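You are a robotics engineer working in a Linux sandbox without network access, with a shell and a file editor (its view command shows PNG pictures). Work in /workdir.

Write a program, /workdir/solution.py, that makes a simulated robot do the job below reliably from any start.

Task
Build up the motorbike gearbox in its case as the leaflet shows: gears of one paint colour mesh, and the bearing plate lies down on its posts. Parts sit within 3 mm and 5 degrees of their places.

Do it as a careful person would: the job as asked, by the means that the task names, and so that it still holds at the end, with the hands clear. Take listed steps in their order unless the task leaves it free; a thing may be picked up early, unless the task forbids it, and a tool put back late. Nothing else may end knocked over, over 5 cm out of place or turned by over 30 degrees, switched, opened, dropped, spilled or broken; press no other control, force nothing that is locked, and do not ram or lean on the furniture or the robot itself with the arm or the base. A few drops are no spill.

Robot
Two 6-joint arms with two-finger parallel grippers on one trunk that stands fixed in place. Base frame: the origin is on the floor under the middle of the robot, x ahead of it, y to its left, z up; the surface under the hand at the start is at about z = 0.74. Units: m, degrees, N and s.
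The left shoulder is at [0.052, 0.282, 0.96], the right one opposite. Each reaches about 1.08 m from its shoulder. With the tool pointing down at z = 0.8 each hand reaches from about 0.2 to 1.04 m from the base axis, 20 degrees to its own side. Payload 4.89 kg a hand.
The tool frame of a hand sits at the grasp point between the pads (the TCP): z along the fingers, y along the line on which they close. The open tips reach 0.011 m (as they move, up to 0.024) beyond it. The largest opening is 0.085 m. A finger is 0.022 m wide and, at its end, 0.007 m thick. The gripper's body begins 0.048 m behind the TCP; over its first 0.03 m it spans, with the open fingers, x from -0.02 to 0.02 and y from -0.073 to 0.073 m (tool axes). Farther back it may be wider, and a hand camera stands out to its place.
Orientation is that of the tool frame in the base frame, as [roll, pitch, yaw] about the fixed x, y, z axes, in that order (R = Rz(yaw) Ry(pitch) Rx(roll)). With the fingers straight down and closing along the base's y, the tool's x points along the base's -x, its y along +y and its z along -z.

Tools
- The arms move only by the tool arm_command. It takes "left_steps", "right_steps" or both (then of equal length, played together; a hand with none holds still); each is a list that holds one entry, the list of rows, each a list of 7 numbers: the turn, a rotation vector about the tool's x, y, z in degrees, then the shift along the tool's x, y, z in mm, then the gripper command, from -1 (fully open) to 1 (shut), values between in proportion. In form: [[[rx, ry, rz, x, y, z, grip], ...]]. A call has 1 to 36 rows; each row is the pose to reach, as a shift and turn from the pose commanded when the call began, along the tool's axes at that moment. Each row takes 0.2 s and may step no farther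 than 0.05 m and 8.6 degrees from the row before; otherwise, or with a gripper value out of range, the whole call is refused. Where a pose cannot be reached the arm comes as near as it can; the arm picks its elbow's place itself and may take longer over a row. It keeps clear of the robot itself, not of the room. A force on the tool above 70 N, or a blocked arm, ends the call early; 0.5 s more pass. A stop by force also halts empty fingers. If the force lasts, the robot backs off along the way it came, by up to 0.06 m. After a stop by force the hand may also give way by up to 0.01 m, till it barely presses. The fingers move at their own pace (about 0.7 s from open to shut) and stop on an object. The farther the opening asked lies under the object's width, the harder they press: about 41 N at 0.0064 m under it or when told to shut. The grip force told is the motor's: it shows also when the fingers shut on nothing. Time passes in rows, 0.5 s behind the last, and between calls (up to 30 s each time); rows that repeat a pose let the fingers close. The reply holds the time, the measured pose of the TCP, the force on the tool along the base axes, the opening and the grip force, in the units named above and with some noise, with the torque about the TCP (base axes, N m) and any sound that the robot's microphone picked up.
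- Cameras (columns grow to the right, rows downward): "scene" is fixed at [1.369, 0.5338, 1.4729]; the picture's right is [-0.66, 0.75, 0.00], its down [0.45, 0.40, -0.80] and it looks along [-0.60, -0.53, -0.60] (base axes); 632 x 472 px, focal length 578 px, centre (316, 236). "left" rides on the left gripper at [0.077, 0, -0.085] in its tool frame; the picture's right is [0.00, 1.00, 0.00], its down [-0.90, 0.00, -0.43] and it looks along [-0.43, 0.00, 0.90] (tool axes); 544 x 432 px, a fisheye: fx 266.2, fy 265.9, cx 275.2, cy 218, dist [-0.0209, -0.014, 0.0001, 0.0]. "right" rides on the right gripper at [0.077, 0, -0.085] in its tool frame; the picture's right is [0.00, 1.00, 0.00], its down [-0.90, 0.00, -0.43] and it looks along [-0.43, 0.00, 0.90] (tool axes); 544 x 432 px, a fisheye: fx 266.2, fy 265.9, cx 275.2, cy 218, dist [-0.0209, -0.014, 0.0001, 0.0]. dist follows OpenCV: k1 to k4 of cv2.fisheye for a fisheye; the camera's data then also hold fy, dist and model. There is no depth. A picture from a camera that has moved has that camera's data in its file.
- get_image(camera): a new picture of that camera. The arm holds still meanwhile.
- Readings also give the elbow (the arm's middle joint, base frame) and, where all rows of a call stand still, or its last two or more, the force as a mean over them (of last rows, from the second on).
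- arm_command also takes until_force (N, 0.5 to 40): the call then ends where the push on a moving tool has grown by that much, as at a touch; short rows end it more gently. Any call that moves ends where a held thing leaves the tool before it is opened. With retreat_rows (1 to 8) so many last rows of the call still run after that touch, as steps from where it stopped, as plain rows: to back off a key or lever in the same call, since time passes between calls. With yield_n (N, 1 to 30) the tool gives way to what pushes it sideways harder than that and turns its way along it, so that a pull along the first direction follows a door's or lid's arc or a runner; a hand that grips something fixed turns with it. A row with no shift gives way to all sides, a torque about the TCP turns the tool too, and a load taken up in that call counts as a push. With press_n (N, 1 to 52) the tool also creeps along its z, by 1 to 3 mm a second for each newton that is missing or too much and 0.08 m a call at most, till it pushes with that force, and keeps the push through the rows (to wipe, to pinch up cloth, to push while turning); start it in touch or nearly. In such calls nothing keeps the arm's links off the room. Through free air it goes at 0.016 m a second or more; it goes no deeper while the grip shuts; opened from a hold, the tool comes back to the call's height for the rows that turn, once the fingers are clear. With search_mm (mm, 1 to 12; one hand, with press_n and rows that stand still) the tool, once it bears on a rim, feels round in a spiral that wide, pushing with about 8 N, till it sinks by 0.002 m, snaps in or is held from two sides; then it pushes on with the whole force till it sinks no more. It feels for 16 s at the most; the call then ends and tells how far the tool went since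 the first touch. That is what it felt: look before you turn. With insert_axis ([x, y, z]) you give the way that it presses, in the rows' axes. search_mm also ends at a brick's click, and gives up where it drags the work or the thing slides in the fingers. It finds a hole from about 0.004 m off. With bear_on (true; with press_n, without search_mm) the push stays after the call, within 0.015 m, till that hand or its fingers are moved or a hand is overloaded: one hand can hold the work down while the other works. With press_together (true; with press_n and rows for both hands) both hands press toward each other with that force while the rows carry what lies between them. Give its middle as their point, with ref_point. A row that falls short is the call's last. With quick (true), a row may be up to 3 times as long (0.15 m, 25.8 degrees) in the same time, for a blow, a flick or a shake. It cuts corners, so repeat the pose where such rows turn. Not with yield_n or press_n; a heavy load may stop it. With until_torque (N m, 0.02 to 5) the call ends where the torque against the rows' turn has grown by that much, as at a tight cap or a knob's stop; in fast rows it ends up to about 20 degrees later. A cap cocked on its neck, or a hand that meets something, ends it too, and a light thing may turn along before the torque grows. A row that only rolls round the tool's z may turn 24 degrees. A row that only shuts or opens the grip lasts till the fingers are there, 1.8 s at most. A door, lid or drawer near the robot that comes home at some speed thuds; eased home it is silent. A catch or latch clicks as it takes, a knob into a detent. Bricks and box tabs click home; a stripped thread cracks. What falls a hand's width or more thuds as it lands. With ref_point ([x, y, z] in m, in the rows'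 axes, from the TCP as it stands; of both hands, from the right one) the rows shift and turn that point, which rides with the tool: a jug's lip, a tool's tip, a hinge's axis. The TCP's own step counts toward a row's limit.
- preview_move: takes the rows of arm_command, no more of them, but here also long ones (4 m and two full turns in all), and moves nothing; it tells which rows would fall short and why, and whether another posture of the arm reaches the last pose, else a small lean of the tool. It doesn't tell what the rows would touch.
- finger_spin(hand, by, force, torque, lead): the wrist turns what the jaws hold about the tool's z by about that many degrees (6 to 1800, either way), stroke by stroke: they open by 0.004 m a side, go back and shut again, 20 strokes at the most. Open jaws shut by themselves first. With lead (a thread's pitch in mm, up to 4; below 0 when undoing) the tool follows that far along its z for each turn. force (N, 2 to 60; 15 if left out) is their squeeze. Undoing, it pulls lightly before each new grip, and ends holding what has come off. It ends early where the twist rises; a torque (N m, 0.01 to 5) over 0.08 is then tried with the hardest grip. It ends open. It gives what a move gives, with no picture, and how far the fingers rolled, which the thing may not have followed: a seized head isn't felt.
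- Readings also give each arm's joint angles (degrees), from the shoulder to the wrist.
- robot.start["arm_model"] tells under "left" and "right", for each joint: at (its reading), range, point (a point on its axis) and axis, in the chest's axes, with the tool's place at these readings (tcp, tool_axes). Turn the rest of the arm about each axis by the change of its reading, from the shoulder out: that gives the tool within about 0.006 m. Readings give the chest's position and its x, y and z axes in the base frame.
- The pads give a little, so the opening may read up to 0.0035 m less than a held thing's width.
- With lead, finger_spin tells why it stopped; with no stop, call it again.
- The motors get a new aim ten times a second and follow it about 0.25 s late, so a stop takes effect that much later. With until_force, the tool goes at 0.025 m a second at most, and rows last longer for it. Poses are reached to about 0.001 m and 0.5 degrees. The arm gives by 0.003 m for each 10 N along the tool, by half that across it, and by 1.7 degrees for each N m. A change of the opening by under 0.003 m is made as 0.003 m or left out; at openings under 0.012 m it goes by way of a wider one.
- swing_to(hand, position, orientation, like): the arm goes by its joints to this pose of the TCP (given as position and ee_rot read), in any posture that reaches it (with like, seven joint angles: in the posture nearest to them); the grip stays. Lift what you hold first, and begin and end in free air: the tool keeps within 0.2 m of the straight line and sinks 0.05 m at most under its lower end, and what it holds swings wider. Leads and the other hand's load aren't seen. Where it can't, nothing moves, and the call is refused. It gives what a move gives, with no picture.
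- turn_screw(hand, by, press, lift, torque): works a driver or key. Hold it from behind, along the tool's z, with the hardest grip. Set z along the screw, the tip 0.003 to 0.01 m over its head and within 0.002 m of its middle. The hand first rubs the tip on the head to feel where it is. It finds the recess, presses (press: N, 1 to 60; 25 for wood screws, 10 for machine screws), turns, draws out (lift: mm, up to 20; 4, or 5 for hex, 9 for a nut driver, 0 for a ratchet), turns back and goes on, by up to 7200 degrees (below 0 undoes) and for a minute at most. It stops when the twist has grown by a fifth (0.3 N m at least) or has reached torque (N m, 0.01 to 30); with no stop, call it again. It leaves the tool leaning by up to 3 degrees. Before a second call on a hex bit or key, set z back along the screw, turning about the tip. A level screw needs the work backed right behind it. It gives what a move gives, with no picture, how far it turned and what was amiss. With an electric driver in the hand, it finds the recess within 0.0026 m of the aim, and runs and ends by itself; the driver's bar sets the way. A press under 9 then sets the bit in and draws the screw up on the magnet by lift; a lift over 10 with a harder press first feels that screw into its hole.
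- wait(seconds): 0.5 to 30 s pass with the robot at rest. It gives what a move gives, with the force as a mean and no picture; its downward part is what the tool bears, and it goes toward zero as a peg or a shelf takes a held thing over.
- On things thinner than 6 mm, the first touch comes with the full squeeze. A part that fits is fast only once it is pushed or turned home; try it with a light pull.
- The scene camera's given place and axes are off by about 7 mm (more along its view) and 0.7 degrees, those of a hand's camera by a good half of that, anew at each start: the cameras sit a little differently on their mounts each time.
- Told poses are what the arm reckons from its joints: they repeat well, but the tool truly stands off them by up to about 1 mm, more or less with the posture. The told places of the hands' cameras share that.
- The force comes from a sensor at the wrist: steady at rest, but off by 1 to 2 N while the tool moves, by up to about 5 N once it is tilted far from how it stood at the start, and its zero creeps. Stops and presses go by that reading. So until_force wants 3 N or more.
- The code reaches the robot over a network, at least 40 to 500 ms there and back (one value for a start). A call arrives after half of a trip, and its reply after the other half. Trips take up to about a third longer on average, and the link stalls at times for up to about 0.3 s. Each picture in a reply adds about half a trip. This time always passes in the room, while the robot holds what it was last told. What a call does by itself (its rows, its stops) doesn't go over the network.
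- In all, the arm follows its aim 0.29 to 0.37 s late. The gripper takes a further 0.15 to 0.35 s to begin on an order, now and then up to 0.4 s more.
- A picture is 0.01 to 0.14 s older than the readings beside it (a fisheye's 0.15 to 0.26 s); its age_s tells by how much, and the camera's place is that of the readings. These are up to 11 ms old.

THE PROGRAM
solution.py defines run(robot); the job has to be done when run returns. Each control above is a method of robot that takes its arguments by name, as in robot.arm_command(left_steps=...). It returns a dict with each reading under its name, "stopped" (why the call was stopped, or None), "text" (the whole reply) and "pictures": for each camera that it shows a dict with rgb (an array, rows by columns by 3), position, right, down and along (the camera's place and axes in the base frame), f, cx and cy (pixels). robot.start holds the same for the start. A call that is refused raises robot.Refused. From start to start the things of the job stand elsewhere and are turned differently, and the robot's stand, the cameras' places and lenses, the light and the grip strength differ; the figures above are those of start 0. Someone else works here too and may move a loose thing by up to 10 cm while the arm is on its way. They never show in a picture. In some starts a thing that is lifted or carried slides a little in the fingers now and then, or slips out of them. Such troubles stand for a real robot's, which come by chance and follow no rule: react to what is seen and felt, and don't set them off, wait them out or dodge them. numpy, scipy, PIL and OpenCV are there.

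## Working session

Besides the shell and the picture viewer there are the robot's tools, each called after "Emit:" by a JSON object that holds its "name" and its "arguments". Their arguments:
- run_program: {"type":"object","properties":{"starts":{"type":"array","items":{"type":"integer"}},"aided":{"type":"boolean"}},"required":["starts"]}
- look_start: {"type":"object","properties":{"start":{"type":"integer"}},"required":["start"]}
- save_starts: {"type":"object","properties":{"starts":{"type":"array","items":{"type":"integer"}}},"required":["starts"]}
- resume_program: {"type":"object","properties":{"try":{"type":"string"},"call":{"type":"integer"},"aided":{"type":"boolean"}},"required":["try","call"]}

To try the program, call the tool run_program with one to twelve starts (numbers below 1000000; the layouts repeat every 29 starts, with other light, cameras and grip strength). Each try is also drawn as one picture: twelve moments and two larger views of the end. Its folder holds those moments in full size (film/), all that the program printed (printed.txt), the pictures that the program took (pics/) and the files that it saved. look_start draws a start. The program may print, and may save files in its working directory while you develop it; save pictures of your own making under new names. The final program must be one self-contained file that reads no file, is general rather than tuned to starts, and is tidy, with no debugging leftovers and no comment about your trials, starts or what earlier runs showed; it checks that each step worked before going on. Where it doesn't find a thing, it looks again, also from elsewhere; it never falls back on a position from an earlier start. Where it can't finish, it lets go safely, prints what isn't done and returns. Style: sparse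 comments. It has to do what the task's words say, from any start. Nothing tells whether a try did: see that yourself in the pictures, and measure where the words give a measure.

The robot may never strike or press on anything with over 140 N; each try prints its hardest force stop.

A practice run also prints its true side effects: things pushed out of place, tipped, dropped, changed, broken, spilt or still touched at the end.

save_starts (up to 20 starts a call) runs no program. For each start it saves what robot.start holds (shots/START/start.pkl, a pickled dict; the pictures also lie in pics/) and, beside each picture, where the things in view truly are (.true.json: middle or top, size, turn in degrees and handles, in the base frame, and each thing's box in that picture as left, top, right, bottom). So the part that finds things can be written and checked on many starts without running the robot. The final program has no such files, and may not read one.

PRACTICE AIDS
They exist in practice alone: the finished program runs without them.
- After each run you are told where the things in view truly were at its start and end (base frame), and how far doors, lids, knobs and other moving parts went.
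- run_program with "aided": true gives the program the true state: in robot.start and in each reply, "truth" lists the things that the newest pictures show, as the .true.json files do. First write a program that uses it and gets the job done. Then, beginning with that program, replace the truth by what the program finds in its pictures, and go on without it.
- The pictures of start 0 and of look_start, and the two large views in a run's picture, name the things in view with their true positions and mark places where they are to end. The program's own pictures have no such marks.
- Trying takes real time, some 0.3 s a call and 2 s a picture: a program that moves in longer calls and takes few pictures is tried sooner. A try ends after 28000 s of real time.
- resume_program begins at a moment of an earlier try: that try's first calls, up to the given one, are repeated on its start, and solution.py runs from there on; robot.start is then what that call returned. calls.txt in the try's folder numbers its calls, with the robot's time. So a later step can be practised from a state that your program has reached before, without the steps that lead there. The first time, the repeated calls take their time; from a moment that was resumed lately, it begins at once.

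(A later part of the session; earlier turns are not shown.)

```bash
cd /workdir && cat src/p6_job.py
```

```text
class Job:
    """Looks over the bench, then fits the parts one by one."""

    def __init__(self, robot):
        readings = dict(robot.start)
        self.robot, self.hands = robot, [Hand(robot, name, readings) for name in HANDS]
        self.hand, self.parts = self.hands[0], parts_in_order()
        self.case, self.clutter, self.rack_block, self.leaflets, self.fixed = None, None, None, [], []

    def room(self, without=None, later=False):
        """The bench as it is, or as it will be later, when it is the turn of the part left out."""
        before = self.parts[:self.parts.index(without)] if later else []
        blocks = [part.block() for part in self.parts if part.centre is not None and part not in (without, *before)]
        blocks += [block(*[part.place_in(self.case)] * 2, part.width / 2, part.seat + part.height) for part in before]
        return Room(self.leaflets, self.fixed + self.rack() + blocks, self.clutter)

    def go(self, hand, goal):
        """Brings a hand to a pose, the other one out of the way first."""
        if hand is not self.hand:
            self.go(self.hand, self.hand.rest)
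            self.hand = hand
        route = self.room().route(hand, hand.pose, goal, hand.gap, hand.hold.balls if hand.hold else ())
        if route is None:
            raise Trouble(f'the {hand.name} arm finds no free way')
        hand.move(*route)

    def viewpoint(self, hand, point, distance, yaw, part):
        """(cost, pose) of the free pose that looks at a point most nearly from this distance and side."""
        turn, lean, farther = patch(np.arange(-180, 180, 15), np.arange(-50, 21, 10), (0, 0.03, 0.08)).T
        poses = hand.unwound(backed(make_pose(point, yaw + turn, lean), distance + farther))
        sight = np.linspace(point, poses[:, :3] + tool_axes(poses) @ CAMERA, 20)[2:]
        hidden = self.room(part).distance(sight, 0).min(0) < 6 * MM
        cost = abs(turn) / 60 + abs(lean) / 25 + farther / 0.035 + 2 * hidden * (part is not None)
        cost[self.room().clearance(hand, poses, OPEN) < 0.015] = np.inf
        return cost.min(), poses[cost.argmin()]

    def look_at(self, hand, point, distance, yaws, part=None):
        views = []
        for yaw in yaws:
            cost, pose = self.viewpoint(hand, point, distance, yaw, part)
            if np.isfinite(cost):
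                self.go(hand, pose)
                if hand.grip > -1:
                    hand.set_gap(OPEN)
                views.append(hand.look().mask_leaflets(self.leaflets if self.clutter else []))
        return views

    def survey(self):
        """Finds the case and the leaflets from high up; gives each hand's pictures."""
        views = {hand: [View(self.robot.start['pictures'][hand.name])] for hand in self.hands}
        for hand in self.hands:
            hand.move(shifted(hand.pose, 0.06 * UP), hand.rest)
        for turn in (0, 40):
            for hand in self.hands:
                for x, y, yaw, lean in SURVEY:
                    hand.move(make_pose((x, y * hand.side, TABLE + 0.345), (yaw + turn * (not lean)) * hand.side, lean))
                    views[hand].append(hand.look())
                hand.move(hand.rest)
                hand.tint = np.median([view.tint for view in views[hand]], 0)
            self.case = find_case(sum(views.values(), []))
            if self.case:
                self.leaflets = find_leaflets(sum(views.values(), []), self.case.middle)
                return views
        raise Trouble('the case was not found')

    def measure_case(self, views):
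        """Each hand measures the case for itself, and with it how its camera sits."""
        self.fixed = [block(self.case.middle, self.case.middle, 1.0, SHAFT_TOP)]
        for hand in self.hands:
            for distance in (0.1, 0.13):
                yaws = hand.swing(self.case.middle) + np.array([-135, -70, 0, 70, 135])
                views[hand] += self.look_at(hand, self.case.middle + 0.06 * UP, distance, yaws)
                hand.mount, hand.case, holes_seen = calibrate(views[hand], self.case, np.zeros(6))
                if holes_seen >= 18:
                    break
            else:
                raise Trouble(f'the {hand.name} camera could not measure the case')
            self.case = hand.case
        self.fixed = self.case.blocks()

    def sightings(self, part, chart):
        """Where a chart shows the part, apart from the case, the rack and the other parts."""
        others = [other for other in self.parts if other.centre is not None and other is not part]
        taken = [other.block() for other in others if other.sure or other.paint != part.paint or not self.clutter]
        taken += self.rack() * ('shaft' not in part.name)
        vacant = ~covered(chart.points, taken, 4 * MM) & ~self.case.holds(chart.points)
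        return [found[1:] for found in part.sightings(chart, self.case, vacant) if not covered(found[1], taken, 4 * MM)]

    def rack(self):
        """The rack runs on from the input shaft past the output shaft."""
        first, second = (part.centre for part in self.parts[:2])
        if self.rack_block is None and first is not None and second is not None and apart(first, second) < 0.06:
            way = heading(bearing(second - first))
            return [block(first - 0.005 * way, first + 0.205 * way, 0.022, TABLE + 0.022)]
        return self.rack_block or []

    def take_stock(self, views):
        self.leaflets = find_leaflets(views, self.case.middle)
        views = [view.mask_leaflets(self.leaflets) for view in views]
        chart = Chart(views, self.case.middle - 0.46, self.case.middle + 0.46, 2 * MM)
        for k in (PLATE, *range(2, 12), 1, 0, DRUM, 12, 13):
            part = self.parts[k]
            found = self.sightings(part, chart)
            if k == 0 and self.parts[1].centre is not None:
                part.last_seen = self.parts[1].centre
                found = [f for f in found if apart(f[0], part.last_seen) < 0.06]
            if found:
                part.centre, part.axis = found[0]
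                part.hints = [centre for centre, _ in found[1:5]]
        self.clutter = Clutter(Chart(views, (0.25, -0.85), (1.2, 0.85), 4 * MM), self.case)
        self.clutter.forget(self.room().blocks)

    def can_seat(self, hand, hold):
        """The handiest free pose in which a held part sits in its place, if there is one."""
        part = hold.part
        poses = hand.unwound(part.seatings(hold, hand.case))
        poses[:, 2] = np.maximum(poses[:, 2], SHAFT_TOP - PALM if isinstance(part, Ring) else 0)
        room, way = self.room(part), np.linspace(0, SHAFT_TOP + 0.015 - part.seat, 4)
        free = np.min([room.clearance(hand, shifted(poses, rise * UP), part.width + 0.01) for rise in way], 0)
        free = np.minimum(free, MM if abs(hold.upright_lean) < 2 else 6 * MM)
        return poses[free.argmax()] if (free > 0).any() else None

    def choose_grasp(self, part, hands, groups=None, later=False):
        """(hand, poses from the grasp outward, whether it can be fitted as it is then held), or None."""
        room, options = self.room(part, later), []
        for rank, poses in enumerate(list(part.grasps())[:groups]):
            for hand in hands:
                ways, free = room.ways_out(hand, part, poses)
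                merit = np.minimum(free, 0.012) - abs(ways[:, 0, 3] - hand.pose[3]) * 1e-5 + 2 * MM * (hand is self.hand)
                for k in np.argsort(-merit)[:2]:
                    if free[k] > 0.5 * MM:
                        direct = self.can_seat(hand, Hold(part, ways[k, 0], 0)) is not None
                        options.append(((free[k] > 3 * MM, direct, -rank, merit[k]), (hand, ways[k], direct)))
            if any(all(score[:2]) for score, _ in options):
                break
        return max(options, key=lambda option: option[0])[1] if options else None

    def grasp_at(self, part, centre, axis, groups):
        """The grasp that a part would have in its turn, if it were there."""
        known, part.centre, part.axis = (part.centre, part.axis), centre, axis
        grasp = self.choose_grasp(part, self.hands, groups, later=True)
        part.centre, part.axis = known
        return grasp

    def nearest_hand(self, point):
        return min(self.hands, key=lambda hand: apart(point, hand.base) - 0.1 * (hand is self.hand))

    def leads(self, part):
        """Where the part may be: where it was, then whatever looks like it, ever farther from there."""
        if part.centre is not None:
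            part.last_seen = part.centre
            yield part.centre, part.axis
        start = at_height(self.case.middle if part.last_seen is None else part.last_seen, TABLE)
        spots = self.case.middle + patch(np.arange(-1.5, 2) * 0.2, np.arange(-2, 3) * 0.21)
        hints = [at_height(hint, TABLE) for hint in part.hints if not covered(hint, self.room(part).blocks, 0)]
        for spot in [start] + hints + sorted(spots, key=lambda s: apart(s, start)):
            hand = self.nearest_hand(spot)
            views = self.look_at(hand, spot, 0.17, hand.swing(spot) + np.array([-120, 0, 120]))
            if views:
                yield from self.sightings(part, Chart(views, spot - 0.2, spot + 0.2, 1.5 * MM))[:3]

    def find(self, part):
        """Measures the part from close by, with the hand that is to take it."""
        doubted, expected = list(part.misleads), part.centre
        for centre, axis in self.leads(part):
            doubts = sum(apart(centre, place) < 0.01 for place in doubted)
            if doubts > 1:
                continue
            part.centre, part.axis = centre, axis
            grasp = self.choose_grasp(part, self.hands)
            hand = grasp[0] if grasp else self.nearest_hand(centre)
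            yaw = grasp[1][0, 3] if grasp else hand.swing(centre)
            turns = np.arange(isinstance(part, Rod) + doubts, -1, -1) * np.copysign(80, hand.swing(centre) - yaw)
            views = self.look_at(hand, centre, 0.1 if part.long else 0.07, yaw + turns, part)
            likeness, part.centre, part.axis = part.inspect(views, self.case)
            if likeness > 0.33:
                for other in self.parts:
                    if other is not part and not other.fitted and other.centre is not None and covered(other.centre, [part.block()], 0):
                        other.centre, other.last_seen, other.sure = None, expected, False
                part.hints, part.sure = [], True
                self.clutter.forget([part.block()] + self.rack())
                return hand
            doubted.append(centre)
            part.centre = None
        raise Missing(f'the {part.name} was not found')

    def take(self, hand, way, part):
        grasp, lifted, clear = way
        self.go(hand, clear)
        hand.set_gap(part.width + SPREAD)
        if hand.probe(lifted, grasp) and np.linalg.norm(hand.position - grasp[:3]) > 2.5 * MM:
            hand.move(backed(hand.pose, 0.02))
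            raise Trouble(f'the fingers met something on their way to the {part.name}')
        pose = hand.pose
        hand.set_gap(0)
        if not -2.5 * MM < hand.gap - part.width < 1.2 * MM:
            part.misleads.append(part.centre)
            hand.release(max(hand.gap, part.width))
            hand.move(lifted, clear)
            raise Trouble(f'the fingers did not close on the {part.name}')
        hand.hold, part.centre = Hold(part, pose, hand.gap), None
        hand.move(*(shifted(stage, pose[:3] - grasp[:3]) for stage in way[1:]), step=0.015)

    def put(self, hand, pose):
        """Lowers the held part to this pose and lets go, if it gets there."""
        hold, part = hand.hold, hand.hold.part
        self.go(hand, shifted(pose, 0.03 * UP))
        hand.settle(shifted(pose, 0.03 * UP), 0.5 * MM)
        hand.probe(shifted(pose, -4 * MM * UP), force=3.5)
        if hand.position[2] - pose[2] > 9 * MM:
            return False
        part.centre, part.axis = hold.placed(pose)
        hand.release(part.width + 6 * MM)
        hand.move(backed(hand.pose, part.height - part.bite + 0.02), step=0.015)
        return True

    def set_down(self, hand):
        """Stands the held part on a free spot, or lays it there, so that it can be taken better."""
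        hold, room = hand.hold, self.room()
        part, spots = hold.part, self.case.middle + patch(np.arange(-0.24, 0.25, 0.03), np.arange(-0.36, 0.37, 0.03))
        spots = spots[(room.distance(spots + 5 * MM * UP, part.width / 2) > 0.03) & ~self.case.holds(spots)]
        spots = sorted(spots, key=lambda s: apart(s, hand.position) + apart(s, self.case.middle) + apart(s, hand.base))
        for lean, groups in ((hold.upright_lean, 1), (hold.pose[4], 4))[::-1 if part.long else 1]:
            rest = part.height / 2 if lean == hold.upright_lean else part.width / 2
            for spot in spots[:40]:
                poses = hand.unwound(hold.poses(spot + rest * UP, np.arange(0, 360, 15), lean))
                free = np.min([room.clearance(hand, stage, part.width + SPREAD, hold.balls)
                               for stage in (poses, shifted(poses, 0.03 * UP), backed(poses, 0.04))], 0)
                for pose in sorted(poses[free > 6 * MM], key=lambda p: abs(p[3] - hand.pose[3]))[:12:3]:
                    again = self.grasp_at(part, *hold.placed(pose), groups)
                    if again and (again[2] or part.lying and not part.long):
                        if self.put(hand, pose):
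                            return
                        break
        raise Trouble(f'there is no free spot for the {part.name}')

    def lower(self, hand, part, seated):
        """Feels the held part into its hole or onto its shaft, and a gear into mesh."""
        def rise():
            return hand.position[2] - seated[2]

        mouth = part.mouth - hand.hold.placed(seated)[0][2] + part.height / 2
        slide = part.slide(hand.look(), *hand.hold.placed(hand.pose)) @ heading(seated[3])
        for along, across in TRIES:
            aim = shifted(seated, turned(np.array([along * MM - slide, across * MM, 0]), seated[3]))
            if not hand.probe(shifted(aim, (mouth + 8 * MM) * UP)):
                hand.settle(shifted(aim, (mouth + 8 * MM) * UP))
                hand.probe(shifted(aim, -MM * UP), force=6)
            if part.tight:
                hand.press(40, 10, search_mm=4)
                return
            if rise() < mouth - 4 * MM:
                break
            hand.move(shifted(hand.pose, 8 * MM * UP))
        else:
            raise Trouble(f'the {part.name} does not go in')
        for turn in (1, -1, 2, -2, 3, -3, 0.5, -0.5, 1.5, -1.5, 2.5, -2.5) if part.teeth else ():
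            if rise() > 7 * MM:
                hand.move(shifted(hand.pose, 2 * MM * UP), make_pose(aim[:3] + (rise() + 2 * MM) * UP, aim[3] + turn * 60 / part.teeth))
                hand.probe(make_pose(aim[:3] - MM * UP, hand.pose[3]), force=6)

    def press_home(self, part):
        """Bears on the fitted part with the finger tips; tells how far it stands above its place."""
        heights = []
        for hole, gap in part.touches():
            top, options = part.seat + part.height, []
            for hand in self.hands:
                poses = hand.unwound(make_pose(at_height(hand.case.holes[hole], OVER), hand.case.angle + np.array([0, 180])))
                cost = abs(poses[:, 3] - hand.pose[3]) + 400 * (hand is not self.hand)
                options += zip(cost + 1000 * (self.room().clearance(hand, poses, gap, (), 1) < 0), (hand, hand), poses)
            _, hand, above = min(options, key=lambda option: option[0])
            self.go(hand, above)
            hand.set_gap(gap)
            hand.settle(above, 0.6 * MM)
            hand.probe(make_pose(at_height(above, top + TIPS - 5 * MM), above[3]))
            height = hand.position[2] - TIPS - top
            if height > (-3 * MM if part.tight else 1.5 * MM):
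                height = hand.press(part.push, 12)[2] - TIPS - top
            hand.move(above, step=0.02)
            heights.append(height)
        return max(heights, key=abs)

    def seat(self, hand, part, seated):
        above = shifted(seated, (SHAFT_TOP + 0.015 - part.seat) * UP)
        self.go(hand, above)
        try:
            self.lower(hand, part, seated)
        except Slipped as trouble:
            print(f'{trouble} over its place')
        hand.release(part.width)
        hand.move(shifted(hand.pose, (OVER - hand.position[2]) * UP), step=0.02)
        height = self.press_home(part)
        part.last_seen, part.fitted = part.place_in(hand.case), abs(height) < 2.2 * MM
        if height > -2.2 * MM:
            part.centre, part.axis = part.last_seen + height * UP, part.axis_in(hand.case)
        if not part.fitted:
            raise Trouble(f'the {part.name} is not home: the fingers felt {height / MM:+.0f} mm')

    def plan_sweep(self, part, holds):
        """(hand, hold, pose beside the part, stroke) with which a slanting rod pushes a far part within reach."""
        room, radius = self.room(part), (part.height if part.lying else part.width) / 2
        for push in np.vstack([around(36) * length for length in (0.05, 0.07, 0.09, 0.12, 0.15)]):
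            if room.distance(np.linspace(part.centre, part.centre + push), radius).min() < 5 * MM:
                continue
            yaw, stroke = wrap(bearing(push) + 90, 180), push + RUN_UP * unit(push)
            foot = at_height(part.centre - unit(push) * (radius + 5.5 * MM + RUN_UP) + 4 * MM * heading(yaw), TABLE + 6 * MM)
            for (hand, hold), tilt in itertools.product(holds, (55, 50, 45, 40)):
                centre = backed(make_pose(foot, yaw, tilt), hold.part.height / 2)[:3]
                pose = hand.unwound(hold.poses(centre, yaw, hold.upright_lean + tilt))
                path = np.linspace(pose, shifted(pose, stroke), 8)
                free = room.clearance(hand, np.r_[path, shifted(path, 0.04 * UP)], hold.part.width, hold.balls).min()
                if free > 5 * MM:
                    if self.grasp_at(part, part.centre + 0.8 * push, part.axis, 12):
                        return hand, hold, pose, stroke
                    break
        return None

    def sweep_in(self, part):
        """Pushes a part that is out of reach along the bench with a shaft or the drum; tells whether it could."""
        rods = [rod for rod in (*self.parts[:2], self.parts[DRUM]) if not rod.fitted and rod.centre is not None and rod is not part]
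        grasps = {(hand, rod): self.choose_grasp(rod, [hand]) for rod in rods for hand in self.hands}
        plan = self.plan_sweep(part, [(hand, Hold(rod, grasp[1][0], 0)) for (hand, rod), grasp in grasps.items() if grasp])
        if plan:
            hand, hold, pose, stroke = plan
            grasp, lifted, clear = grasps[hand, hold.part][1]
            self.take(hand, (grasp, lifted, clear), hold.part)
            self.go(hand, shifted(pose, 0.04 * UP))
            hand.probe(pose)
            hand.probe(shifted(hand.pose, stroke), force=10)
            part.centre = part.centre + stroke - RUN_UP * unit(stroke)
            beside = shifted(hand.pose, -RUN_UP * unit(stroke))
            hand.move(beside, shifted(beside, 0.04 * UP), step=0.015)
            self.put(hand, grasp)
        return bool(plan)

    def pick_up(self, part):
        stuck = part.centre is not None and apart(part.centre, part.place_in(self.hand.case)) < MM
        hand = self.hand if stuck else self.find(part)
        grasp = self.choose_grasp(part, [hand]) or self.choose_grasp(part, self.hands)
        if grasp is None:
            self.sweep_in(part)
            raise Trouble(f'the {part.name} could not be taken where it was')
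        self.take(*grasp[:2], part)
        return grasp[0]

    def move_aside(self, part):
        """Moves a part that could not be taken in its turn; tells whether there is no more to do."""
        if part.centre is None or self.choose_grasp(part, self.hands, 12, later=True):
            return True
        self.find(part)
        if self.choose_grasp(part, self.hands, 12, later=True):
            return True
        grasp = self.choose_grasp(part, self.hands, 12)
        if grasp is None:
            return not self.sweep_in(part)
        self.take(*grasp[:2], part)
        return False

    def fit(self, part):
        hand = self.pick_up(part)
        seated = self.can_seat(hand, hand.hold)
        if seated is not None:
            self.seat(hand, part, seated)
        return part.fitted

    def persist(self, step, part):
        """Repeats a step, each time with empty fingers, till it tells that it is done."""
        for _ in range(12):
            try:
                if self.hand.hold:
                    self.set_down(self.hand)
                if step(part):
                    return
            except Missing:
                raise
            except (Trouble, self.robot.Refused) as trouble:
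                print(f'Trying again: {trouble}.')
        raise Trouble(f'too many tries with the {part.name}')

    def build(self):
        views = self.survey()
        self.measure_case(views)
        self.take_stock(sum(views.values(), []))
        for k in (DRUM, 1, 0):
            self.find(self.parts[k])
        self.rack_block = self.rack()
        for step in (self.move_aside, self.fit):
            for part in self.parts:
                self.persist(step, part)

    def finish(self):
        if self.hand.hold:
            self.set_down(self.hand)
        self.go(self.hand, self.hand.rest)


def run(robot):
    job = Job(robot)
    for stage in (job.build, job.finish):
        try:
            stage()
        except (Trouble, robot.Refused) as trouble:
            print(f'Stopped: {trouble}.')
    left = [part.name for part in job.parts if not part.fitted]
    print(f'Not fitted: {", ".join(left)}.' if left else 'The gearbox is built up.')
```

```bash
cd /workdir && cat src/p4_parts.py src/p5_room.py
```

```text
def best_views(views, points):
    """The nearest of the pictures that show these points, and not from too low."""
    middle = points.mean(0)
    views = [v for v in views if v.read(points, 'clear').mean() > 0.9 and unit(v.place - middle)[2] > 0.45]
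    views.sort(key=lambda v: v.grain(middle))
    return [v for v in views[:5] if v.grain(middle) < 1.5 * views[0].grain(middle)]


class Part:
    """A loose part. Its axis points from its foot to its head; hole and seat tell where the foot goes."""
    bite, offsets, push, teeth, paint = 3.5 * MM, (), 12, 0, 'steel'
    lying = long = tight = False

    def __init__(self, name, hole, seat, width, height):
        self.name, self.hole = name, hole
        self.seat, self.width, self.height = TABLE + seat * MM, width * MM, height * MM
        self.centre, self.axis, self.last_seen, self.sure, self.fitted = None, UP, None, False, False
        self.mouth, self.hints, self.misleads = SHAFT_TOP, [], []

    def sightings(self, chart, case, vacant):
        """(likeness, centre, axis) of all that looks like this part in a vacant place, the best first."""
        found = [self.examine(chart.views, *guess) for guess in self.guesses(chart, case, vacant)]
        found = [(like * ramp(apart(centre, case.middle), 1.0, 0.35), centre, axis) for like, centre, axis in found]
        return sorted((f for f in found if f[0] > 0.25), key=lambda f: -f[0])

    def inspect(self, views, case):
        """(likeness, centre, axis) from close by."""
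        return self.examine(views, self.centre, self.axis)

    def axis_in(self, case):
        return UP

    def place_in(self, case):
        """Where its centre belongs."""
        return at_height(case.holes[self.hole], self.seat + self.height / 2)

    def block(self):
        return block(self.centre, self.centre, self.width / 2, self.centre[2] + self.height / 2)

    def yaws(self, step):
        return np.arange(0, 360, step)

    def pinches(self, leans, offsets, step=10):
        yaw, lean, offset = patch(self.yaws(step), leans, offsets).T
        point = self.centre + (self.bite - self.height / 2) * UP
        return pinch(point + heading(yaw) * offset[:, None], yaw, lean, self.width, 7 * MM * np.clip(lean / 20, -1, 1))

    def grasps(self):
        """Groups of poses in which the pads close on it, the handiest first."""
        yield self.pinches(0, 0)
        for lean in range(0, 55, 5):
            yield self.pinches((lean, -lean), (0, *self.offsets))
        for short in (3, 6, 8):
            yield self.pinches(np.arange(35, 56, 2.5), -short * MM, 2.5)

    def seatings(self, hold, case):
        """Poses in which it sits in its place, the handiest first."""
        yaws = case.angle + np.array([0, 180, 10, 190, -10, 170] if abs(hold.upright_lean) < 2 else [])
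        return hold.poses(self.place_in(case), yaws, 0)

    def slide(self, view, centre, axis):
        """How far from this centre it shows in the fingers."""
        return np.zeros(3)

    def touches(self):
        """Over which holes the finger tips bear on it once it is fitted, and at which opening."""
        return [(self.hole, 0.0)]


class Ring(Part):
    """A gear or a collar, known by its bore, its colour and how far out that reaches."""

    def __init__(self, name, hole, seat, width, height, paint, painted, teeth):
        super().__init__(name, hole, seat, width, height)
        self.paint, self.painted, self.teeth = paint, painted * MM, teeth

    def guesses(self, chart, case, vacant):
        paint, bench = chart.mean(0.012, self.paint, 'bench')
        terms = [(paint, around(36) * (self.painted - 2 * MM), 1.0), (paint, around(36) * (self.painted + 3 * MM), -0.7),
                 (bench, around(36) * (self.width / 2 + 8 * MM), 0.3)]
        score, turn = chart.sweep(terms)
        return [(place + (self.height / 2 + case.floors(place)[0]) * UP, UP)
                for _, place, _ in chart.peaks(score * vacant, turn, 0.55, 0.012)[:6]]

    def balls(self):
        return np.c_[self.centre + around(12) * (self.width - self.height) / 2, np.full(12, self.height / 2)]

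    def slide(self, view, centre, axis):
        top = centre + self.height / 2 * UP
        bore = find_hole(view, top, BORE, 8 * MM)
        return np.zeros(3) if bore is None else bore - top

    def touches(self):
        return [(self.hole, 0.018)]

    def examine(self, views, centre, axis):
        top, spokes = centre + self.height / 2 * UP, around(36)
        views = best_views(views, top + spokes * self.width / 2)
        if not views:
            return 0, centre, axis
        matches, offsets = zip(*(hole_map(v, top, BORE, 5 * MM) for v in views))
        top = top + offsets[0].reshape(-1, 3)[sum(matches).argmax()]
        bores = [trace_ring(v, top, BORE) for v in views]
        top = np.median([c for c, radius, scatter in bores if abs(radius - BORE) < MM and scatter < 0.3 * MM] or [top], 0)
        radii = np.arange(8 * MM, self.width / 2 + 8 * MM, 0.25 * MM)
        layers = np.array([v.read(top + spokes[:, None] * radii[:, None], self.paint, 'bench', 'green', 'light') for v in views])
        paint, bench, green, light = layers.mean((0, 2))
        edge = np.argmax(np.append(paint[4:-1] < 0.5 * paint[:8].max(), True)) + 4
        excess = radii[edge] - self.painted
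        if self.paint == 'blue' and bench[-1] > 0.9:
            excess = (excess + radii[np.argmax(bench > 0.5)] - self.width / 2) / 2
        likeness = np.exp(-(excess / (1.3 * MM + 0.03 * self.painted)) ** 2) * ramp(bench[-1] + green[-1], 0.15, 0.5)
        likeness *= ramp(paint[max(edge - 12, 2)] - paint[min(edge + 16, len(radii) - 1)], 0.35, 0.65)
        if self.paint == 'yellow':
            likeness *= np.interp((light[4] - light[-1] + 0.15) * (1 if self.teeth else -1), (-0.15, 0.1), (0.55, 1))
        return likeness, top - self.height / 2 * UP, UP


class Rod(Part):
    """A shaft, the drum or a dowel: round steps (length, width), known by their outline and shade."""

    def __init__(self, name, hole, seat, steps, width, bite, shade):
        super().__init__(name, hole, seat, width, sum(length for length, _ in steps))
        self.levels = np.cumsum([0] + [length for length, _ in steps]) * MM - self.height / 2
        self.radii, self.shade = np.array([0] + [across / 2 for _, across in steps] + [0]) * MM, shade
        self.bite, self.mouth, self.long = bite * MM, TABLE + HOLE_TOP[hole], len(steps) > 1
        if not self.long:
            self.offsets, self.push, self.tight = (6 * MM, -6 * MM), 50, True

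    @property
    def lying(self):
        return self.axis[2] < 0.5

    def block(self):
        if not self.lying:
            return super().block()
        ends = self.line(self.centre, self.axis, -0.45, 0.45)
        return block(ends[0], ends[-1], self.width / 2, self.centre[2] + self.radii.max())

    def balls(self):
        along = np.linspace(-1, 1, 13) * (self.height / 2 - self.radii[1])
        radii = np.minimum(self.radii[np.searchsorted(self.levels, along)], self.height / 2 - abs(along))
        return np.c_[self.centre + np.outer(along, self.axis), radii]

    def grasps(self):
        """A lying one is taken with the hand leaning over its head, so that a quarter turn stands it up."""
        if not self.lying:
            yield from super().grasps()
            return
        head, way, _ = patch([1] if self.long else [1, -1], [1, -1]).T
        points = self.centre + np.outer(head, self.axis) * 7 * MM - UP * min(self.width / 2 - 1.5 * MM, 10 * MM)
        for lean in (55, 50, 60, 45, 40, 35, 65, 0, 10, 20, 30):
            yield pinch(points, bearing(np.outer(-head * way, self.axis)), way * lean, self.width, way * 11 * MM * min(lean / 20, 1))

    def seatings(self, hold, case):
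        if not self.long:
            return super().seatings(hold, case)
        turns = sorted(np.arange(0, 360, 15), key=lambda turn: abs(wrap(turn, 180)))
        return hold.poses(self.place_in(case), case.angle + np.array(turns), hold.upright_lean)

    def guesses(self, chart, case, vacant):
        tip, both, standing, lying = self.radii[1], np.array([-1, 1]), [], []
        vacant = vacant * (ndimage.uniform_filter(chart.mean(0.012, 'plain', 'bench')[1], int(0.06 / chart.step)) > 0.15)
        cuts = ((0.101, 'plain'), (0.101, 'steel')) if self.long else ((0.012, 'steel'), (0.024, 'steel'))
        cut = np.mean([chart.mean(*c)[0] for c in cuts], 0)
        score, turn = chart.sweep([(cut, around(12) * tip / 2, 1), (cut, around(36) * (tip + 5 * MM), -1)])
        for _, place, _ in chart.peaks(score * vacant, turn, 0.15, 0.008)[:50]:
            floors = (0.0, 6 * MM) if 'shaft' in self.name else case.floors(place)
            standing += [(place + (self.height / 2 + floor) * UP, UP) for floor in floors]
        steel, = chart.mean(0.015 if self.width > 0.02 else 0.006, 'steel')
        along = np.outer(both, self.height / 2 - np.arange(3, 13) * MM).ravel()
        score, turn = chart.sweep([(steel, patch(along, both * tip / 2), 1), (steel, patch(along, both * (tip + 4 * MM)), -0.7),
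                                   (steel, patch(both * (self.height / 2 + 4 * MM), 0), -0.3)], np.arange(0, 180, 5))
        for _, place, angle in chart.peaks(score * vacant, turn, 0.4, 0.012)[:10]:
            lying.append((place + (self.width / 4 + self.radii.max() / 2 + case.floors(place)[0]) * UP, heading(angle)))
        guesses = []
        for group, count in ((standing, 8), (lying, 3)):
            guesses += sorted(group, key=lambda g: -self.likeness(chart.views, *g, 2 * MM))[:count]
        return guesses + [(centre, -axis) for centre, axis in guesses if not axis[2] and self.long]

    def inspect(self, views, case):
        ways = (1, -1) if self.lying and self.long else (1,)
        return max((self.examine(views, self.centre, way * self.axis) for way in ways), key=lambda found: found[0])

    def line(self, centre, axis, start, end):
        return centre + np.outer(np.linspace(start, end, 13) * self.height, axis)

    def likeness(self, views, centre, axis, play=0.0):
        views = best_views(views, self.line(centre, axis, -0.5, 0.5))
        if not views:
            return 0
        shifts, found = np.unique(patch([-play, 0, play], [-play, 0, play]), axis=0), []
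        ends = centre + np.outer([1] if axis[2] else [1, -1], axis) * (self.height / 2 - 7 * MM * (1 - axis[2]))
        beside = np.outer([1, -1], np.cross(axis, UP)) * 11 * MM
        for view in views:
            strength = edge_strength(view, *self.outline(view, centre, axis), shifts).max()
            steel = view.read(ends[:, None] + around(8) * 2.5 * MM, 'steel').mean(1)
            steel *= 1 - view.read(ends[:, None] + beside, 'steel').mean(1) * (1 - axis[2])
            shade = np.median(view.read(self.line(centre, axis, -0.3, 0.3), 'light')) - 0.4 * (1 - axis[2])
            found.append((strength, steel.min(), shade))
        strength, steel, shade = np.median(found, 0)
        return strength * ramp(steel, 0.15, 0.6) * np.interp(shade, self.shade, (0, 1, 1, 0))

    def outline(self, view, centre, axis):
        """Points of the outline as this camera sees it, and the way out at each."""
        sight = centre - view.place
        side = unit(np.cross(axis, sight) + 1e-9)
        away, arc, rows = np.cross(side, axis), heading(np.linspace(20, 160, 7))[:, :2], []
        for k, level in enumerate(self.levels):
            radius, end = self.radii[k:k + 2].max(), np.sign(self.radii[k] - self.radii[k + 1]) * axis
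            if abs(self.radii[k] - self.radii[k + 1]) > 2 * MM:
                far = away * -np.sign((sight + level * axis) @ end)
                rows += [(level * axis + radius * out, np.cross(axis, out), out + end) for out in arc @ (side, far)]
            if k:
                back = min(self.radii[k] / (sight @ away), 0.7)
                flanks = [way * np.sqrt(1 - back ** 2) * side - back * away for way in (1, -1)]
                count = int(np.sqrt((level - self.levels[k - 1]) / MM)) + 2
                rows += [(t * axis + self.radii[k] * out, axis, out)
                         for t in np.linspace(self.levels[k - 1], level, count)[1:-1] for out in flanks]
        points, along, out = np.array(rows).swapaxes(0, 1)
        normal = unit(np.cross(along, points + sight))
        return centre + points, normal * np.sign((normal * out).sum(1, keepdims=True))

    def align(self, views, centre, axis, ways, reach, swivel):
        """Shifts it along two ways, and swivels it between them, till its outline lies on the pictures' edges."""
        grid = patch(np.linspace(-1, 1, 9), np.linspace(-1, 1, 9))[:, :2] @ ways
        for scale in (1, 0.35, 0.12):
            trials = []
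            for angle in np.unique(np.linspace(-1, 1, 7) * swivel * scale):
                trial, shifts = Rotation.from_rotvec(np.cross(*ways) * angle, degrees=True).apply(axis), grid * reach * scale
                edge = np.mean([edge_strength(v, *self.outline(v, centre, trial), shifts) for v in views], 0)
                trials.append((edge.max(), centre + shifts[edge.argmax()], trial))
            strength, centre, axis = max(trials, key=lambda t: t[0])
        return strength, centre, axis

    def examine(self, views, centre, axis):
        views = best_views(views, self.line(centre, axis, -0.5, 0.5))
        if views:
            _, centre, axis = self.align(views, centre, axis, heading([0, 90]), 4 * MM, 0 if axis[2] else 8)
        return self.likeness(views, centre, axis), centre, axis


def edge_strength(view, points, out, shifts):
    """For each shift of an outline, how much the colours on its two sides differ (0 to 1)."""
    insets = np.array([0.6, 1.6])[:, None, None, None] * max(view.grain(points[0]), 0.8 * MM)
    points = points + shifts[:, None]
    inner, outer = np.log(view.colour(np.array([points - insets * out, points + insets * out])) + 12)
    clear = view.read(points[len(shifts) // 2], 'clear')
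    return (np.tanh(np.linalg.norm(inner - outer, axis=-1) / 0.6) * clear).mean(0).sum(1) / (clear.sum() + 0.1)


class Plate(Part):
    """The bearing plate; its axis runs along the row of its holes."""
    bite, offsets, push, long = 2.5 * MM, (0.02, -0.02, 0.04, -0.04), 20, True

    def place_in(self, case):
        return at_height(case.middle, self.seat + self.height / 2)

    def axis_in(self, case):
        return heading(case.angle)

    def block(self):
        ends = self.holes(self.centre, self.axis)
        return block(ends[0], ends[-1], 0.022, ends[0, 2])

    def balls(self):
        grid = patch(np.linspace(-0.091, 0.091, 16), (-0.015, 0, 0.015))
        return np.c_[self.centre + turned(grid, bearing(self.axis)), np.full(len(grid), self.height / 2)]

    def yaws(self, step):
        return bearing(self.axis) + np.array([0, 180])

    def seatings(self, hold, case):
        yaws = [hold.pose[3] + case.angle - hold.angle] if abs(hold.upright_lean) < 2 else []
        return hold.poses(self.place_in(case), yaws, 0)

    def slide(self, view, centre, axis):
        holes = self.holes(centre, axis)
        found = [find_hole(view, hole, radius, 8 * MM) for hole, radius in zip(holes, HOLE_RADIUS)]
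        return np.median([f - hole for f, hole in zip(found, holes) if f is not None] or [np.zeros(3)], 0)

    def touches(self):
        return [(0, 0.018), (4, 0.018)]

    def holes(self, centre, axis):
        return centre + np.outer(HOLE_ROW, axis) + self.height / 2 * UP

    def guesses(self, chart, case, vacant):
        plain, bench = chart.mean(0.012, 'plain', 'bench')
        along, across = np.linspace(-0.09, 0.09, 30), np.linspace(-0.015, 0.015, 6)
        terms = [(plain, patch(along, [-0.016, 0.016]), 0.3), (bench, patch(along, [-0.026, 0.026]), 0.3),
                 (plain, patch([-0.093, 0.093], across), 0.2), (bench, patch([-0.101, 0.101], across), 0.2)]
        score, turn = chart.sweep(terms, np.arange(0, 180, 3))
        peaks = chart.peaks(score * vacant, turn, 0.6, 0.05)[:3]
        return [(place + self.height / 2 * UP, way * heading(angle)) for _, place, angle in peaks for way in (1, -1)]

    def examine(self, views, centre, axis, reach=6 * MM):
        rows, places = [], []
        for row, hole, radius in zip(HOLE_ROW, self.holes(centre, axis), HOLE_RADIUS):
            found = [find_hole(v, hole, radius, reach) for v in best_views(views, hole + around(8) * radius)]
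            found = [f for f in found if f is not None]
            if found:
                rows.append(row)
                places.append(np.median(found, 0))
        if len(rows) < 3:
            return 0, centre, axis
        axis = unit(np.polyfit(rows, places, 1)[0] * (1, 1, 0))
        middles = np.array(places) - np.outer(rows, axis)
        scatter = apart(middles, middles.mean(0)).max()
        return len(rows) / 5 * ramp(scatter, 3 * MM, MM), at_height(middles.mean(0), centre[2]), axis


def parts_in_order():
    shaft = [(20, 11), (3, 19), (58, 13.4), (17, 11)]
    parts = [Rod('input shaft', 2, 12, shaft, 13.4, 52, (-1.25, -1.0, 0.2, 0.4)),
             Rod('output shaft', 3, 12, shaft, 13.4, 52, (-4, -3, -1.2, -0.95))]
    pairs = [('white', 'plain', (3, 59, 28.3, 33), (2, 28, 13.0, 15)), ('yellow', 'yellow', (3, 54, 20.5, 30), (2, 34, 12.5, 18)),
             ('red', 'red', (3, 49, 17.5, 27), (2, 39, 13.7, 21)), ('blue', 'blue', (2, 45.5, 16.9, 25), (3, 42, 15.3, 23))]
    for level, (colour, paint, *gears) in enumerate(pairs):
        parts += [Ring(f'{colour} {"input" if hole == 2 else "output"} gear', hole, 37 + 12 * level, width, 12, paint, painted, teeth)
                  for hole, width, painted, teeth in gears]
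    parts += [Ring('thrust collar', hole, 85, 24, 10, 'yellow', 11.8, 0) for hole in (2, 3)]
    parts += [Rod('case dowel', hole, 84, [(26, 10)], 10, 16, (-4, -3, -0.85, -0.6)) for hole in (0, 4)]
    parts += [Rod('selector drum', 1, 12, [(22, 11), (60, 29.5), (16, 11)], 29.5, 68, (-1.8, -1.4, 0.1, 0.4))]
    return parts + [Plate('bearing plate', None, 96, 40, 10)]


def block(start, end, radius, top):
    """Something solid up to a height, within a radius of a level line."""
    return np.array([*start[:2], *end[:2], radius, top])


def from_line(points, start, end):
    run, offset = end - start, points - start
    share = np.clip((offset * run).sum(-1) / ((run * run).sum(-1) + 1e-12), 0, 1)
    return np.linalg.norm(offset - share[..., None] * run, axis=-1)


def covered(points, blocks, margin):
    inside = np.zeros(points.shape[:-1], bool)
    for b in blocks:
        inside |= from_line(points[..., :2], b[:2], b[2:4]) < b[4] + margin
    return inside


class Clutter:
    """Whatever else stands about: the places, level by level, through which no picture shows the bench."""
    LEVELS = np.array([0.0, 0.015, 0.03, 0.06, 0.1, 0.15])

    def __init__(self, chart, case):
        self.chart, solid = chart, []
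        for height in self.LEVELS[:-1]:
            clear, bench, green = chart.stack(height, 'bench', 'green')
            solid.append((clear.sum(0) > 2.5) & ((bench + green).max(0) < 0.5))
        self.solid = np.logical_and.accumulate(solid) & ~ndimage.binary_dilation(case.holds(chart.points), iterations=5)
        self.forget([])

    def forget(self, blocks):
        self.solid &= ~covered(self.chart.points, blocks, 0.01)
        self.solid[:, 0, 0] = True
        self.reach = np.array([ndimage.distance_transform_edt(~level) - 1 for level in self.solid]) * self.chart.step

    def distance(self, points):
        cells = np.int32(np.round((points[:, :2] - self.chart.points[0, 0, :2]) / self.chart.step))
        inside = np.clip(cells, 0, np.subtract(self.solid.shape[1:], 1))
        level = self.reach[:, inside[:, 0], inside[:, 1]] + apart(cells, inside) * self.chart.step
        return np.hypot(np.maximum(level, 0), np.maximum(points[:, 2] - TABLE - self.LEVELS[1:, None], 0)).min(0)


class Room:
    """What stands on the bench, and the ways past it."""

    def __init__(self, leaflets, blocks, clutter):
        self.leaflets, self.blocks, self.clutter = leaflets, blocks, clutter

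    def ways_out(self, hand, part, poses):
        """From poses that hold a part: up till it is free, then back along the fingers; and the room on each way."""
        tops = [b[5] - part.centre[2] + part.height / 2 for b in self.blocks if covered(part.centre, [b], 0)]
        poses = hand.unwound(poses)
        lifted = shifted(poses, (max(tops, default=0) + 8 * MM) * UP)
        ways = np.stack([poses, lifted, backed(lifted, 0.03)], 1)
        return ways, self.clearance(hand, ways.reshape(-1, 5), part.width + SPREAD).reshape(-1, 3).min(1)

    def distance(self, centres, radii):
        """How far each ball is from all that stands about; far ones count as 0.04 m."""
        radii = np.broadcast_to(radii, centres.shape[:-1])
        free = np.full(radii.shape, 0.04)
        top, heel = LEAFLET_TOP[::2], LEAFLET_HEEL[::2]
        for stand in self.leaflets:
            q = turned(centres - at_height(stand, TABLE), -stand[2])
            near = (abs(q[..., 1]) < 0.32) & (abs(q[..., 0] + 0.1) < 0.21) & (q[..., 2] < 0.37)
            x, y, z = q[near].T
            side = np.minimum(from_line(np.c_[x, z], np.zeros(2), top), from_line(np.c_[x, z], heel, top))
            side[(x < z / top[1] * top[0]) & (x > heel[0] + z / top[1] * (top[0] - heel[0]))] = 0
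            gap = np.hypot(side, np.maximum(abs(y) - LEAFLET_HALF, 0)) - radii[near] - 5 * MM
            free[near] = np.minimum(free[near], gap)
        low = centres[..., 2] - radii < TABLE + 0.18
        points, reach, least = centres[low], radii[low], free[low]
        if self.clutter:
            least = np.minimum(least, self.clutter.distance(points) - reach)
        for b in self.blocks:
            span = apart(b[:2], b[2:4]) / 2 + b[4] + 0.04
            near = (points[:, 2] - reach < b[5] + 0.04) & (abs(points[:, 0] - (b[0] + b[2]) / 2) - reach < span)
            near &= abs(points[:, 1] - (b[1] + b[3]) / 2) - reach < span
            if near.any():
                level, above = from_line(points[near, :2], b[:2], b[2:4]) - b[4], points[near, 2] - b[5]
                gap = np.where((level > 0) & (above > 0), np.hypot(level, above), np.maximum(level, above))
                least[near] = np.minimum(least[near], gap - reach[near])
        free[low] = least
        return free

    def clearance(self, hand, poses, gap, load=(), slack=0):
        """The least room round arm, hand and load in each pose; negative also where it can't be reached."""
        reached, arm, arm_radii = hand.shape(poses, slack)
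        balls, poses = np.vstack([hand_balls(gap), *load]), poses[reached]
        centres = np.concatenate([poses[:, None, :3] + balls[:, :3] @ tool_axes(poses).swapaxes(1, 2), arm[reached]], 1)
        radii = np.r_[balls[:, 3], arm_radii]
        over_bench = centres[..., 2] - radii - TABLE
        over_bench[:, :24] = over_bench[:, len(balls) - len(load):len(balls)] = 1
        room = np.full(len(reached), -1.0)
        room[reached] = np.minimum(self.distance(centres, radii), over_bench).min(1)
        return room

    def route(self, hand, start, goal, gap, load=()):
        """Poses to pass on straight lines, the goal last; None if no way is found."""
        ends, random = np.array([start, goal]), np.random.default_rng(0)
        tight = self.clearance(hand, ends, gap, load, 1)
        drawn_in = make_pose(ends[:, :3] - 0.15 * unit(ends[:, :3] - hand.base) + 0.05 * UP, ends[:, 3])

        def length(a, b):
            return np.linalg.norm((a - b) * (1, 1, 1, 0.001, 0.002), axis=-1)

        def roomy(poses):
            needed = (np.maximum(tight, -0.01) - 1.5 * MM + 0.1 * length(poses[:, None], ends)).min(1)
            return self.clearance(hand, poses, gap, load, 1) > np.minimum(needed, margin)

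        for count, margin in ((40, 0.022), (150, 0.014), (300, 0.006)):
            nodes = start + np.clip(random.uniform(-0.6, 1.6, (count, 1)), 0, 1) * (goal - start)
            nodes += random.normal(size=(count, 5)) * (0.15, 0.15, 0, 20, 25) * random.random((count, 1)) ** 2
            nodes[:, 2] += random.random(count) * (TABLE + 0.42 - nodes[:, 2])
            nodes = np.vstack([shifted(ends, 0.04 * UP), shifted(ends, 0.1 * UP), backed(ends, 0.06), drawn_in, nodes])
            nodes = np.vstack([ends, nodes[roomy(nodes)]])
            queue, done = [(0.0, 0.0, [0])], set()
            for _ in range(12 * count):
                while queue and queue[0][2][-1] in done:
                    heapq.heappop(queue)
                if not queue:
                    break
                _, cost, path = heapq.heappop(queue)
                if len(path) > 1 and not roomy(between(*nodes[path[-2:]], 0.012, 5.0)).all():
                    continue
                if path[-1] == 1:
                    return list(nodes[path[1:]])
                done.add(path[-1])
                costs = cost + length(nodes, nodes[path[-1]]) + 0.05
                for k, guess in enumerate(costs + 1.3 * length(nodes, goal)):
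                    if k not in done:
                        heapq.heappush(queue, (guess, costs[k], path + [k]))
        return None
```

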